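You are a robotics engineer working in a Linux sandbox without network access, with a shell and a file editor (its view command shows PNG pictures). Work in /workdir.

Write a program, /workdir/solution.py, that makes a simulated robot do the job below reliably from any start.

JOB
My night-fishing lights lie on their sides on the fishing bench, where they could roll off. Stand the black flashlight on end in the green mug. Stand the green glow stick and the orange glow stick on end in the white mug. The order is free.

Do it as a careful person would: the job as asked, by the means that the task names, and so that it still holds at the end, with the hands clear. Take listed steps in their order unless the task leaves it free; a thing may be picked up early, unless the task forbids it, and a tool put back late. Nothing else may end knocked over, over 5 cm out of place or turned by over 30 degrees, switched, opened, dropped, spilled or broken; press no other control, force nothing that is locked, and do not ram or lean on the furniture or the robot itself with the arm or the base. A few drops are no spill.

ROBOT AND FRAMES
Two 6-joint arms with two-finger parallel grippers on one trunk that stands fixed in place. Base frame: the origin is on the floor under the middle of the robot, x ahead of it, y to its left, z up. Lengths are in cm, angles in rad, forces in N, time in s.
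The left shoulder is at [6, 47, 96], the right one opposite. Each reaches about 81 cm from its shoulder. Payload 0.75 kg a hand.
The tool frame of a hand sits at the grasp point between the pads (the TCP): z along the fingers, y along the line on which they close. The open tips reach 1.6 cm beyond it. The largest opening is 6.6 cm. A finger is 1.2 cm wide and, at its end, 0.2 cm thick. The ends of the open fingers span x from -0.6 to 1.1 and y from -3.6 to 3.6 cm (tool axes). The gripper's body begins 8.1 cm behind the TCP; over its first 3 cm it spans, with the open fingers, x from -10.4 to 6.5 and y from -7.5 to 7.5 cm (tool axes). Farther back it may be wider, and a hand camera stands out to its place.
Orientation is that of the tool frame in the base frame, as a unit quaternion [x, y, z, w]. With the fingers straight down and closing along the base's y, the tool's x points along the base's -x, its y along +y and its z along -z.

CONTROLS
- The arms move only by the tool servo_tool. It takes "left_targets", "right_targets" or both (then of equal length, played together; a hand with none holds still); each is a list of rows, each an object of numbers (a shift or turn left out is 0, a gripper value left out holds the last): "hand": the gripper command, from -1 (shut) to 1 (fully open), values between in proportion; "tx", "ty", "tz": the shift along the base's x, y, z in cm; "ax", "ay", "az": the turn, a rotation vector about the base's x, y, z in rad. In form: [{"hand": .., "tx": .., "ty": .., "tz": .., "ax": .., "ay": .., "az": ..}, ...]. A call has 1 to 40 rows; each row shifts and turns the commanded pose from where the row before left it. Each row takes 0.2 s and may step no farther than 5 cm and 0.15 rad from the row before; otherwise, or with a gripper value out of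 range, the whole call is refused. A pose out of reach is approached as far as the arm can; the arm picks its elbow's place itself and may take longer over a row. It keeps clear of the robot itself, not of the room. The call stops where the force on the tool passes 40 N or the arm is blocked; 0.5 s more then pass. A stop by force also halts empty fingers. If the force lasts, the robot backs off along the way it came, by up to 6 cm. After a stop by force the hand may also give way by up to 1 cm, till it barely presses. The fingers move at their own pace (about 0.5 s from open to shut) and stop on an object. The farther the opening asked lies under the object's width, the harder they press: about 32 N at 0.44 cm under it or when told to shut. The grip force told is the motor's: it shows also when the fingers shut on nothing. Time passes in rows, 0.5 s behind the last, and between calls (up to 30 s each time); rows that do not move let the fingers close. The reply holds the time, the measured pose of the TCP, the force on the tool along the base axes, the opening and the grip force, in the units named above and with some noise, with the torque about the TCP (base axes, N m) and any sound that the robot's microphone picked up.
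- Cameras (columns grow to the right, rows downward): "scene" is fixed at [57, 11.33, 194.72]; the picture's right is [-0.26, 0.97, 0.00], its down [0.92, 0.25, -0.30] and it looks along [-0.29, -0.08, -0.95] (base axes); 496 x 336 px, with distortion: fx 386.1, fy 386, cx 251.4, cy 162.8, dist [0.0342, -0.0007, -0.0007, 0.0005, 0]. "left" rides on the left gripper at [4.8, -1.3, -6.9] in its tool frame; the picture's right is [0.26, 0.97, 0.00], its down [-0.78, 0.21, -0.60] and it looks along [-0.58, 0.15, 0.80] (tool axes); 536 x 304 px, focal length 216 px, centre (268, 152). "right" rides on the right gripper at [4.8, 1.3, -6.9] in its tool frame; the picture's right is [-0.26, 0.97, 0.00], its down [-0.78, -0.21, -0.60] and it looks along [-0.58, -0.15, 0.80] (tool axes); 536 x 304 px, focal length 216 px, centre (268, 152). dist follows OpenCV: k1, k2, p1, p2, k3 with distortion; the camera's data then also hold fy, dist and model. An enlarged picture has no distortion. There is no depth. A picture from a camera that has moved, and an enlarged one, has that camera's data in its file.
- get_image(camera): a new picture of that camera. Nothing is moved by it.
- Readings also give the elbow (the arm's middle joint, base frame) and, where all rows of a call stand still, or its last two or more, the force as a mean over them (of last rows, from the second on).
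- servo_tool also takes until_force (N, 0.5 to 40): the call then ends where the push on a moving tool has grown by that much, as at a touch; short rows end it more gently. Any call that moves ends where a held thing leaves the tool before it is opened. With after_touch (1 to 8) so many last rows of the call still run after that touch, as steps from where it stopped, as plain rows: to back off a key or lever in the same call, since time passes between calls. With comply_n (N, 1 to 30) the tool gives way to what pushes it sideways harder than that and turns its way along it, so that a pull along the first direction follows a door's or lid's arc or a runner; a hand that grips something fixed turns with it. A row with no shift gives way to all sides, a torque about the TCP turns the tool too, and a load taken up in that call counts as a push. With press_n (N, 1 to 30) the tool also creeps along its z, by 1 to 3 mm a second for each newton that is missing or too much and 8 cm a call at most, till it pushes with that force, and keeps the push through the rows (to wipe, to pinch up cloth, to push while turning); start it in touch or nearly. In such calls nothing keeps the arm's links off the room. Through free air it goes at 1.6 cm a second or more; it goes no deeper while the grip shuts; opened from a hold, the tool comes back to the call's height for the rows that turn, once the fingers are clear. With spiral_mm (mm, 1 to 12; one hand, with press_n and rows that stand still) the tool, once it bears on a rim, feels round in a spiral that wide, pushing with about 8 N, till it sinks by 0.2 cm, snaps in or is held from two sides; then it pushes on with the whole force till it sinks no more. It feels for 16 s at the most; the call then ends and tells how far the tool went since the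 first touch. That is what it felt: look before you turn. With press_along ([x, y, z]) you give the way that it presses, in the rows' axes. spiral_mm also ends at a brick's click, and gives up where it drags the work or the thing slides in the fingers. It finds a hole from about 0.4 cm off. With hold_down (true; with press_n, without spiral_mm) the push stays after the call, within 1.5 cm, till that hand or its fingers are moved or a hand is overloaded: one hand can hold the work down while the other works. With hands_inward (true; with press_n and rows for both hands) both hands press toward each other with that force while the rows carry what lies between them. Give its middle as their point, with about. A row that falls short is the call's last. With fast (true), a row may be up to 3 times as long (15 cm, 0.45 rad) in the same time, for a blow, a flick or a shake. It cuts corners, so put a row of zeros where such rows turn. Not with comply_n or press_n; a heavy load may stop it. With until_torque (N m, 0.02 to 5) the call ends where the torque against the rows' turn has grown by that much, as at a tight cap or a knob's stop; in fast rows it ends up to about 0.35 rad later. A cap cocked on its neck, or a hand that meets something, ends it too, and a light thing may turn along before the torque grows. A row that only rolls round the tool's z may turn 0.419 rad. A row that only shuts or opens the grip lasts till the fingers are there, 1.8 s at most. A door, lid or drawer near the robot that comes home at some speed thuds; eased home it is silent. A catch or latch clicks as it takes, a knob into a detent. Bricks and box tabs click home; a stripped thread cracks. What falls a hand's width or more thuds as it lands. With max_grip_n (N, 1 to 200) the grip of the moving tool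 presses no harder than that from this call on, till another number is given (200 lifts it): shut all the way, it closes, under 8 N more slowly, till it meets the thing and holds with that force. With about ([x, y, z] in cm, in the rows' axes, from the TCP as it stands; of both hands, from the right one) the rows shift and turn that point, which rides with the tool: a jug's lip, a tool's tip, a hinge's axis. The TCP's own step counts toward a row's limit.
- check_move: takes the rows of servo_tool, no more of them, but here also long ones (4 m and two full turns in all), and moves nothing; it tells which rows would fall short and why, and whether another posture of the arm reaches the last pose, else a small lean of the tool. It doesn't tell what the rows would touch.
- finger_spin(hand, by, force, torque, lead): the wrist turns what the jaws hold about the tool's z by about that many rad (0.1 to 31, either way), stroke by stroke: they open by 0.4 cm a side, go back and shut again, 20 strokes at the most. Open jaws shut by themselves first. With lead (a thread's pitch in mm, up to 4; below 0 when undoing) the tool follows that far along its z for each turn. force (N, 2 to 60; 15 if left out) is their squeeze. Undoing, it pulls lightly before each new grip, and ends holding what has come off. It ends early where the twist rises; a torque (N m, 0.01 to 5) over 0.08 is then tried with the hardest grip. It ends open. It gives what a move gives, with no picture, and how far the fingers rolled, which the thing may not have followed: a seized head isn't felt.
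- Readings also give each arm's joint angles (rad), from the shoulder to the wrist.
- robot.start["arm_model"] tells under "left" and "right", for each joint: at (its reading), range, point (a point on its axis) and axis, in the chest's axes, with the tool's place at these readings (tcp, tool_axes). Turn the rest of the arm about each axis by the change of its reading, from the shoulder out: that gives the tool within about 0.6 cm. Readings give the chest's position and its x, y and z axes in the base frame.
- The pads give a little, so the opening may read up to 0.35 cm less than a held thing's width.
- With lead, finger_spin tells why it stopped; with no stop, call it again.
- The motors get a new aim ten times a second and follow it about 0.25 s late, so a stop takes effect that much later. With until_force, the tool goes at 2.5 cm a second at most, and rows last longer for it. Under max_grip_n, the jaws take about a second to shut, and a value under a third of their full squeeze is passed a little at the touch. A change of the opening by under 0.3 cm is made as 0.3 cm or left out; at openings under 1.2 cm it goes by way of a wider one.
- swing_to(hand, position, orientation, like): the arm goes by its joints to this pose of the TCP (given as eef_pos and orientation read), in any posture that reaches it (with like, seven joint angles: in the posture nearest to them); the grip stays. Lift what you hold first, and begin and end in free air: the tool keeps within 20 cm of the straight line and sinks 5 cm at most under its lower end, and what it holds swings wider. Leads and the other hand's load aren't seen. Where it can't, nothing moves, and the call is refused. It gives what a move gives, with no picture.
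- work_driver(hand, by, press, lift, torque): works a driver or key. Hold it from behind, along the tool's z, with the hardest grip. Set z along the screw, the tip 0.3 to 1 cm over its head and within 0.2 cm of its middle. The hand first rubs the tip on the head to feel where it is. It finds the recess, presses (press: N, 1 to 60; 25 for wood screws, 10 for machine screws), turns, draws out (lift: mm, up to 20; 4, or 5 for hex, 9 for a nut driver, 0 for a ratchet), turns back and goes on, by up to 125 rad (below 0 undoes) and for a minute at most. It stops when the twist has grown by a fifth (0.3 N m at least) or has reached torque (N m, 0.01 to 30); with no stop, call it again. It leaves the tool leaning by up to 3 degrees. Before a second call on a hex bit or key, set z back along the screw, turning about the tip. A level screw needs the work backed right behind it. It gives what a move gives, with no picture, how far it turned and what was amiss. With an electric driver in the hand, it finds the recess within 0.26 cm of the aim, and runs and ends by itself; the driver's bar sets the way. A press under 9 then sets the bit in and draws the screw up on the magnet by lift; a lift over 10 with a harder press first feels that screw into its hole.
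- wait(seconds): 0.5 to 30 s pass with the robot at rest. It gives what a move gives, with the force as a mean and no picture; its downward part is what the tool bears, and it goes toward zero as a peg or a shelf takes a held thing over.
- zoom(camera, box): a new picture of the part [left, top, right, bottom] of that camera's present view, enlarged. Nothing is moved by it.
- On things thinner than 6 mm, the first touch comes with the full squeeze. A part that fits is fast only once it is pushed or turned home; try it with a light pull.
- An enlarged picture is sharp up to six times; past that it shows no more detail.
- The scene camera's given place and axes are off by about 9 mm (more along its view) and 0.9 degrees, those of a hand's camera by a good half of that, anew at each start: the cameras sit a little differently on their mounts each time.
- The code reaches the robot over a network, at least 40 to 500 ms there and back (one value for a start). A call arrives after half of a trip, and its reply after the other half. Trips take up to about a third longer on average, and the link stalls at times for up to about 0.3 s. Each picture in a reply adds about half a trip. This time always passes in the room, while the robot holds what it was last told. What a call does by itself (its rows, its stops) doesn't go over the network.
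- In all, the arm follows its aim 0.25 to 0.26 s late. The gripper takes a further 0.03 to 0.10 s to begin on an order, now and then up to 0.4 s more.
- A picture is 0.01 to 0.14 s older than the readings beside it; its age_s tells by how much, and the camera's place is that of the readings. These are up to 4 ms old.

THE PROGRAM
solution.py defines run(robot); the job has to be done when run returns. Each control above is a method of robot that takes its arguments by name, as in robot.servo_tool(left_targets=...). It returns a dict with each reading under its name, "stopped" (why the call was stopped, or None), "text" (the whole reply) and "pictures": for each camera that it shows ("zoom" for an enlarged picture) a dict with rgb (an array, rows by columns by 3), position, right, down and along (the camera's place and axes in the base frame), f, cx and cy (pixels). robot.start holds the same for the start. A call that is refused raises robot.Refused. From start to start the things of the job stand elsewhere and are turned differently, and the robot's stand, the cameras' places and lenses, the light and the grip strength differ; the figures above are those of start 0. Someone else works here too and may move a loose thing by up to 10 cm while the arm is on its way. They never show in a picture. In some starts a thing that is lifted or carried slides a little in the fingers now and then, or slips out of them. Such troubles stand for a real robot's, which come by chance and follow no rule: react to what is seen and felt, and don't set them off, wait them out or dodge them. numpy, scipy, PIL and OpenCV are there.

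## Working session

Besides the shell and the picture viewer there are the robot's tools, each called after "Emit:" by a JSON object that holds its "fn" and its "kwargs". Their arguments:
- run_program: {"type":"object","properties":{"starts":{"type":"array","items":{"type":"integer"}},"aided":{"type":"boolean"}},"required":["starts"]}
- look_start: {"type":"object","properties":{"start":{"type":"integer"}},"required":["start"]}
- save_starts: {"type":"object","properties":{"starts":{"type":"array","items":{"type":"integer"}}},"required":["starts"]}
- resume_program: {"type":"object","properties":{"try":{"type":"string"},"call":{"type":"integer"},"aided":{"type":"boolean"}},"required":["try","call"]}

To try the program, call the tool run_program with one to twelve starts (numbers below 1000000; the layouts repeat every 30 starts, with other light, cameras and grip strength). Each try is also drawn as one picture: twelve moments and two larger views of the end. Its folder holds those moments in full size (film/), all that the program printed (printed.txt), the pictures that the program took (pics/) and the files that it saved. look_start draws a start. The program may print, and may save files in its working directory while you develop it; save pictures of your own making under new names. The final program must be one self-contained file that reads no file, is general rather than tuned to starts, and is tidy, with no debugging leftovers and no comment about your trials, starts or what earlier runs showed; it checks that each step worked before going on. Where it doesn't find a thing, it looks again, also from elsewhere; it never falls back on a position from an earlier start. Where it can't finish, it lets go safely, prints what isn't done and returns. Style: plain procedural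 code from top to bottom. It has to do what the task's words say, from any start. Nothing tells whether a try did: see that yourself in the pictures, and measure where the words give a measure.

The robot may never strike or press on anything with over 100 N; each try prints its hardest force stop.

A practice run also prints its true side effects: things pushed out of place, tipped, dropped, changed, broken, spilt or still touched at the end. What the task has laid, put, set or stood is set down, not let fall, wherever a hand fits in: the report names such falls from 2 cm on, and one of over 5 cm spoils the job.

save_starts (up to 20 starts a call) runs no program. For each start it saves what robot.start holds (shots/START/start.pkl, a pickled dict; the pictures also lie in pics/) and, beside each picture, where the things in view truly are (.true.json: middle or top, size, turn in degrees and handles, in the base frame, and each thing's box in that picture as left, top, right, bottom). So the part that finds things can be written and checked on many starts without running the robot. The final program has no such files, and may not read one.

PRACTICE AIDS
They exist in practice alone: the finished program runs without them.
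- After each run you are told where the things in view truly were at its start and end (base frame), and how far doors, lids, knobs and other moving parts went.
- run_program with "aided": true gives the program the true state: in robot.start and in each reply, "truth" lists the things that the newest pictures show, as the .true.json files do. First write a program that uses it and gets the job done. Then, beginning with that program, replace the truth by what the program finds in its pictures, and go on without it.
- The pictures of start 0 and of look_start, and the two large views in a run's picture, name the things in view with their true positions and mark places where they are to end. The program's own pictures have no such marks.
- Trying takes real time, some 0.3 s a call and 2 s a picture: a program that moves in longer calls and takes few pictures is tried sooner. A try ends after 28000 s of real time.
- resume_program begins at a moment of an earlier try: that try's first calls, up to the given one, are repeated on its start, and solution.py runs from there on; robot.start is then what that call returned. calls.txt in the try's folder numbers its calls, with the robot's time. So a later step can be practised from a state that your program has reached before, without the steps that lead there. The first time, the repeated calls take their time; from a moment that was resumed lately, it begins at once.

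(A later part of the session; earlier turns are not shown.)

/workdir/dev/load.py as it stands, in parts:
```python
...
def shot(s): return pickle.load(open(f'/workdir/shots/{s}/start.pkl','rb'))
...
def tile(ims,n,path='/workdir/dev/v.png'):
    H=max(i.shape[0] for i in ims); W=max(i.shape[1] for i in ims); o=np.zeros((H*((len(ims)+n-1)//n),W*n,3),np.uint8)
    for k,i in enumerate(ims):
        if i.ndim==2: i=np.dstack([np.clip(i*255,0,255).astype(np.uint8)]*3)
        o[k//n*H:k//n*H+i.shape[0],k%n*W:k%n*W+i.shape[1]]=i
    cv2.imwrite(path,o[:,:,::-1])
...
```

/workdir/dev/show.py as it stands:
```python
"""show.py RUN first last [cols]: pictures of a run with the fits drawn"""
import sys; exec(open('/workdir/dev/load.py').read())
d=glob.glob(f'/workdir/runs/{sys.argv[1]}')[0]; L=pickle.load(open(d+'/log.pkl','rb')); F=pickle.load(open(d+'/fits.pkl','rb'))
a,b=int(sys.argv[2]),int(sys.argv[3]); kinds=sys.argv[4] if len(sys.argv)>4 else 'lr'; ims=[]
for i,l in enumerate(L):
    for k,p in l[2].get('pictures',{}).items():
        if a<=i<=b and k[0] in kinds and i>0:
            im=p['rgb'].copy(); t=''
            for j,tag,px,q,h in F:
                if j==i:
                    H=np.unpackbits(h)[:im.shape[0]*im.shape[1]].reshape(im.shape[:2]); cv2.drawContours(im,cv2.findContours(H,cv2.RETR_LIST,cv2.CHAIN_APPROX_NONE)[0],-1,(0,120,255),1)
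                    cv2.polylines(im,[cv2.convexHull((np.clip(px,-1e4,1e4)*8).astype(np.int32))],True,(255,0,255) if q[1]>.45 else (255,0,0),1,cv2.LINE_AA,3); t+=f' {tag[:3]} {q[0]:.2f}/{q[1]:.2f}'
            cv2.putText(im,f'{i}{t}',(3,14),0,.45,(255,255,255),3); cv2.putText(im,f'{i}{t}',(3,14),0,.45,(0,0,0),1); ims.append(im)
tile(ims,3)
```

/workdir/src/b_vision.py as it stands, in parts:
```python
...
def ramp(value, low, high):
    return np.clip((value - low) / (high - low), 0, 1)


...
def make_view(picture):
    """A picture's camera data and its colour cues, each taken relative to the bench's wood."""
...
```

```bash
cd /workdir; sed -n 113,182p runs/008_start8/dev.txt | cut -c1-150; python dev/show.py '008_start8' 143 176 lr
```

```text
[131] plan_next: flashlight right direct True slant 57 inset 1.8 roll -0.18 gap 2.2 score 4.5
[132] set_fingers: 6.6 -> 6.55 at [ 30.06 -47.02 116.6 ] F None play [ 2.18 16.    7.53  3.39  5.38  2.61]
[133] swing: True [ 34.53 -33.8  101.88] q [ 0.72 -0.38  2.21 -0.56  1.    0.81]
[134] fit_light: flashlight [ 48.52 -35.77  89.48] z[1.   0.08 0.  ] q 1.00 1.00
[135] go_to: True [ 40.8  -35.09  96.12] err [-0.25 -0.14 -0.46] 0.7
[136] fit_light: flashlight [ 48.   -35.26  89.56] z[ 1.    0.09 -0.  ] q 0.95 0.95
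[137] go_to: True [ 42.5  -35.04  92.93] err [-0.12  0.04 -0.06] 0.3
[138] fit_light: flashlight [ 47.85 -35.11  89.68] z[ 1.    0.09 -0.02] q 0.82 0.82
[140] go_to: True [ 43.52 -35.08  91.36] err [-0.06  0.09 -0.15] 0.1
[142] set_fingers: 0.0 -> 3.78 at [ 44.22 -35.22  90.52] F [-10.6, -3.7, 2.6] play [ 2.18 16.    8.47  7.82  5.38  8.  ]
[144] swing: True [ 56.1  -24.61 108.5 ] q [0.19 0.27 1.38 0.84 1.01 2.  ]
[145] fit_light: flashlight [-2.63 -0.06  2.63] z[-0.84  0.02  0.55] q 0.36 0.53
[145] fit_light: flashlight [-0.55  0.17  3.23] z[-0.47  0.09  0.88] q 0.41 0.73
[145] see_held: tip in light [ 0.74 -0.03 -3.01] slant 57
[145] fit_mug: mug [ 55.62 -22.85  97.52] z[ 0.01 -0.02  1.  ] q 0.22 0.78
[145] locate_mug: [ 55.72 -23.12  97.48] twist [-0.73 -0.96 -0.85]
[148] go_to: True [ 55.44 -23.84 108.41] err [-0.05  0.06  0.26] 0.5
[149] fit_light: flashlight [-2.7  -0.09  2.6 ] z[-0.84  0.01  0.54] q 0.38 0.55
[149] fit_light: flashlight [-2.91 -0.11  2.74] z[-0.73  0.03  0.69] q 0.67 0.72
[149] see_held: tip in light [ 1.4  -0.03 -3.11] slant 47
[149] fit_mug: mug [ 55.76 -22.98  97.5 ] z[0. 0. 1.] q 0.21 0.78
[149] locate_mug: [ 55.79 -22.97  97.51] twist [-0.79 -0.81 -0.95]
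[151] go_to: True [ 56.01 -23.08 109.02] err [ 0.03 -0.1  -0.01] 0.6
[152] fit_light: flashlight [-2.68 -0.07  2.61] z[-0.83  0.02  0.55] q 0.40 0.58
[152] fit_light: flashlight [-1.01  0.29  4.04] z[-0.44  0.07  0.9 ] q 0.48 0.86
[152] see_held: tip in light [ 0.81 -0.02 -3.04] slant 57
[152] fit_mug: mug [ 55.84 -23.29  97.51] z[0.01 0.03 1.  ] q 0.21 0.89
[152] locate_mug: [ 55.91 -22.95  97.5 ] twist [-0.4   0.83 -0.64]
[155] go_to: True [ 55.69 -23.62 104.39] err [-0.17  0.07 -0.04] 0.3
[156] fit_light: flashlight [-2.63 -0.06  2.66] z[-0.82  0.02  0.57] q 0.32 0.48
[156] fit_light: flashlight [-1.    0.3   4.04] z[-0.44  0.07  0.9 ] q 0.45 0.80
[156] see_held: tip in light [ 0.08 -0.11 -2.78] slant 26
[156] fit_mug: mug [ 55.89 -22.44  97.52] z[-0.01 -0.01  1.  ] q 0.24 0.76
[156] locate_mug: [ 55.81 -22.5   97.51] twist [-0.22  0.09 -0.32]
[158] swing: True [ 55.52 -23.3  109.76] q [0.33 0.5  0.79 0.31 1.52 2.56]
[159] fit_light: flashlight [-2.68 -0.06  2.59] z[-0.84  0.02  0.55] q 0.67 0.97
[159] fit_light: flashlight [-1.08  0.33  4.  ] z[-0.46  0.08  0.89] q 0.46 0.79
[159] see_held: tip in light [ 0.81 -0.03 -3.03] slant 57
[159] fit_mug: mug [ 55.87 -23.56  97.54] z[0.03 0.   1.  ] q 0.18 0.90
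[159] locate_mug: [ 56.29 -23.51  97.55] twist [-1.49  1.39 -1.04]
[160] swing: True [ 55.85 -24.25 109.41] q [0.18 0.25 1.43 0.94 0.97 1.87]
[161] fit_light: flashlight [-2.69 -0.08  2.57] z[-0.84  0.01  0.54] q 0.43 0.62
[161] fit_light: flashlight [-2.89 -0.11  2.76] z[-0.72  0.03  0.69] q 0.61 0.65
[161] see_held: tip in light [ 1.39 -0.03 -3.1 ] slant 46
[161] fit_mug: mug [ 56.09 -22.74  97.57] z[-0.01 -0.03  1.  ] q 0.23 0.83
[161] locate_mug: [ 55.98 -23.05  97.54] twist [-1.64 -0.19 -1.18]
[163] go_to: True [ 56.2  -23.15 108.55] err [-0.05  0.13 -0.05] 0.4
[164] fit_light: flashlight [-2.68 -0.07  2.6 ] z[-0.83  0.01  0.55] q 0.37 0.54
[164] fit_light: flashlight [-1.02  0.3   4.04] z[-0.44  0.07  0.9 ] q 0.40 0.67
[164] see_held: tip in light [ 0.82 -0.03 -3.04] slant 57
[164] fit_mug: mug [ 56.03 -23.23  97.52] z[0.01 0.03 1.  ] q 0.21 0.91
[164] locate_mug: [ 56.1  -22.89  97.51] twist [-1.24  1.5  -0.91]
[167] go_to: True [ 55.9  -23.57 104.4 ] err [-0.06  0.04  0.02] 0.4
[168] fit_light: flashlight [-2.66 -0.07  2.59] z[-0.83  0.02  0.56] q 0.33 0.49
[168] fit_light: flashlight [-2.85 -0.1   2.79] z[-0.72  0.04  0.7 ] q 0.55 0.59
[168] see_held: tip in light [ 1.36 -0.03 -3.09] slant 46
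[168] fit_mug: mug [ 56.05 -22.45  97.55] z[-0.02 -0.01  1.  ] q 0.20 0.84
[168] locate_mug: [ 55.93 -22.5   97.55] twist [-0.86  0.72 -0.3 ]
[170] go_to: True [ 56.14 -22.62  99.27] err [-0.21 -0.03 -0.13] 0.3
[172] set_fingers: 4.8 -> 4.81 at [ 55.96 -22.66  97.97] F [4.1, 0.5, 5.4] play [ 2.29 19.61 12.07  3.48  8.    5.86]
[174] set_fingers: 6.6 -> 6.59 at [ 54.37 -25.77 102.13] F [17.7, 4.9, -0.3] play [ 2.71 16.84 12.07  3.44  6.8   2.49]
[175] fit_mug: mug [ 55.84 -22.68  97.21] z[ 0.02 -0.04  1.  ] q 0.60 0.61
[175] fit_mug: mug [ 55.83 -22.68  97.21] z[ 0.01 -0.04  1.  ] q 0.59 0.60
[175] locate_mug: [ 55.92 -22.9   97.11] twist [-2.24 -1.07 -1.59]
[175] fit_light: flashlight [ 54.84 -23.94  93.27] z[-0.07  0.07 -1.  ] q 0.82 0.82
[175] light_colour: 0.88
[175] note_if_standing: True
[176] swing: True [ 30.15 -47.19 117.39] q [-0.02 -0.3   1.49  0.02  1.98 -0.03]
[181] survey: {'green mug': ([ 55.93, -23.51,  97.5 ]), 'white mug': ([55.9 , 11.61, 97.5 ]), 'orange stick': ([57.37, 10.2 , 95.58]), 'flashlight': (
[181] plan_next: green stick right direct False slant 75 inset 7.0 roll -0.18 gap 1.9 score 4.1
```

View /workdir/dev/v.png

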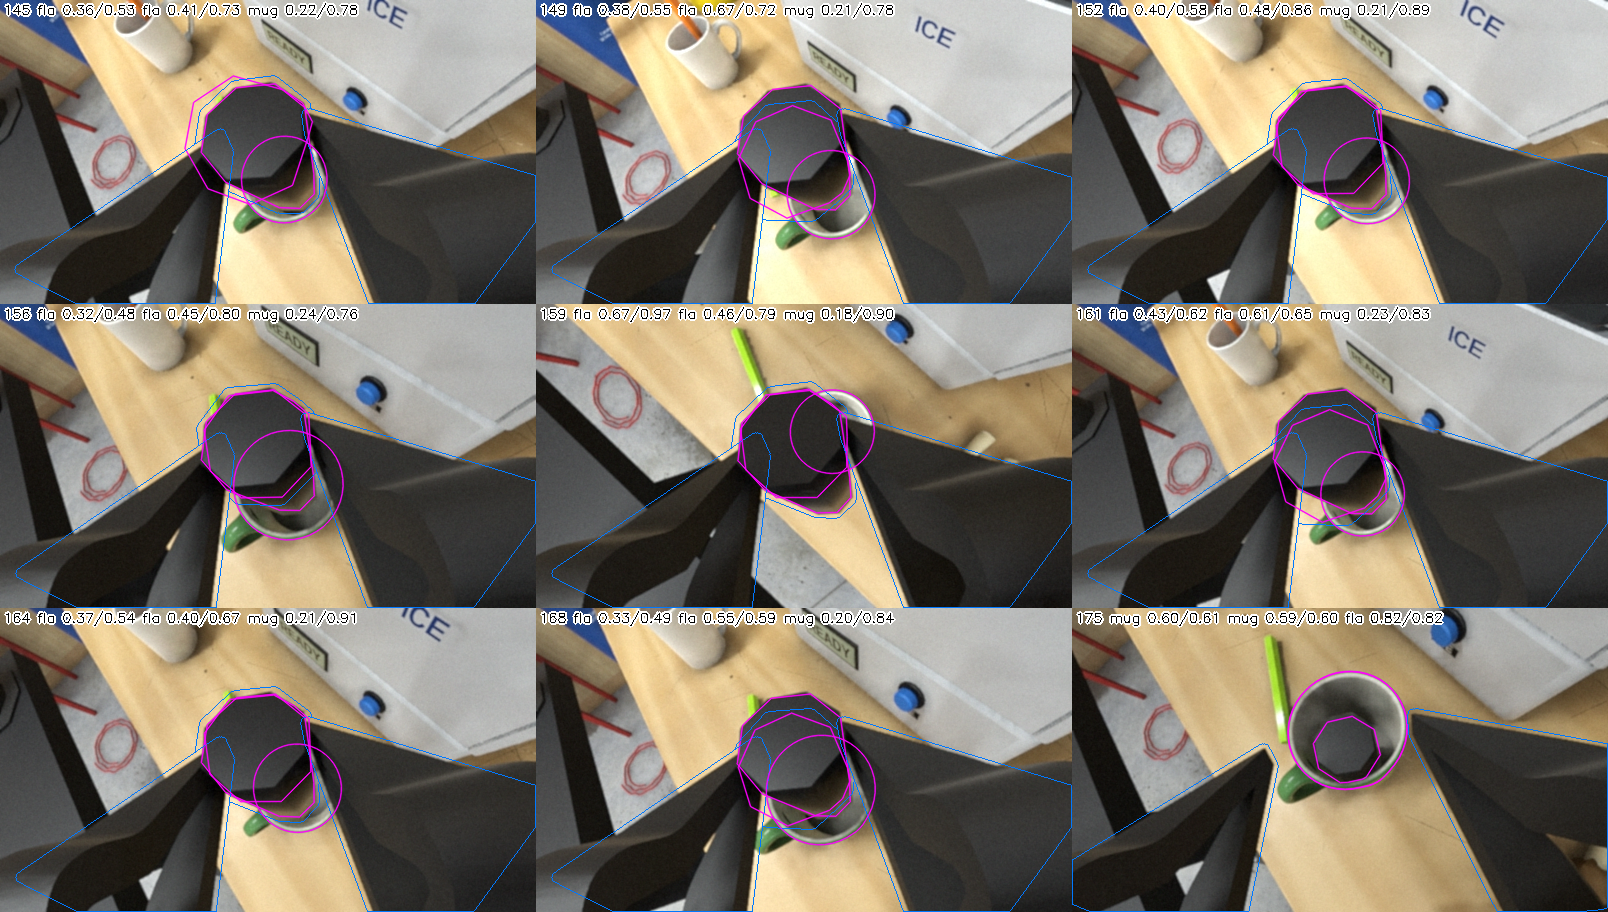

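```bash
cd /workdir; cat dev/t_plan.py; cat > dev/t_mush.py <<'E'
exec(open('/workdir/dev/load.py').read())
import sys
ims=[]
for s in map(int,sys.argv[1:]):
    v=make_view(shot(s)['pictures']['scene'])
    sh=v['cues']['shade']; k=np.ones((3,3),np.uint8)
    rough=cv2.dilate(sh,k)-cv2.erode(sh,k)
    im=v['rgb'].copy(); ims+= [im, ramp(rough,0.15,0.4)]
tile(ims,4)
E
python dev/t_mush.py 8 12 21 5 16 27
```

```text
import sys; exec(open('/workdir/dev/load.py').read())
def true_world(s):
    v=make_view(shot(s)['pictures']['scene']); T=truth(s); d=shot(s)
    E=[]
    for p in spot_mugs(v,BENCH_AREA,4):
        f=fit_mug(v,p,[1,1,.03],.01,3); E.append((f[2],min([T[n][0]-f[0][0] for n in MUGS],key=np.linalg.norm)))
    E.sort(key=lambda e:-e[0]); v['pose']=(v['pose'][0]+(E[0][1]+E[1][1])/2*[1,1,0],v['pose'][1])
    for h in SIDE:
        q=np.delete(d[h+'_joint angles'],2); p,R,fa=arm_pose(h,q)
        for b in np.vstack([hand_balls(h,6.6)]): hide(v,place((p,R),b[:3])+ring(b[3]+3.5,10))
    P=overhead(v,'wood',89,BENCH_AREA,.1)[2]; e=json.load(open(f'/workdir/shots/{s}/pics/000_scene.true.json')); px=project(v,P[P[...,0]>40]).round().astype(int); M=np.zeros(v['hidden'].shape,bool); px=px[(px>=0).all(1)&(px[:,0]<M.shape[1])&(px[:,1]<M.shape[0])]; M[px[:,1],px[:,0]]=1
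    v['cues']['wood'][(v['hidden']>0)&M]=1; v['hidden'][M]=0
    return dict(things=T,clutter=map_clutter(v,T),standing=[]),v
HOME={h:joints_for(h,[(np.array([30,-47.*SIDE[h],116]),np.diag([-1.,1,-1]))])[0] for h in SIDE}
if __name__=='__main__':
  ims=[]
  for s in range(30):
    W,v=true_world(s); t=time.time(); o=[]
    c=W['clutter']; ims.append(cv2.resize(np.dstack([c['tall']==0,c['low']==0,gap_to_things(W,overhead(v,'wood',88.7,BENCH_AREA,.5)[2])<0]).astype(np.uint8)*255,None,fx=1.2,fy=1.2))
    for n in LIGHTS:
        p=plan_direct(W,n,W['things'][n],HOME)
        o.append(f"{n[:5]}: {p['hand'][0]} {np.degrees(p['hold'][0]):.0f} i{p['hold'][1]} r{p['roll']:4.1f} g{p['gap']:.1f} {p['score']:.1f} ({p['stand']['score']:.1f})" if p else f"{n[:5]}: NONE g{len(plan_grips(W,n,W['things'][n],LIGHTS[n]['insets'],LIGHTS[n]['slants']))}    ")
    print(s,c['edge'],' | '.join(o),round(time.time()-t,1))
  tile(ims,5)
```

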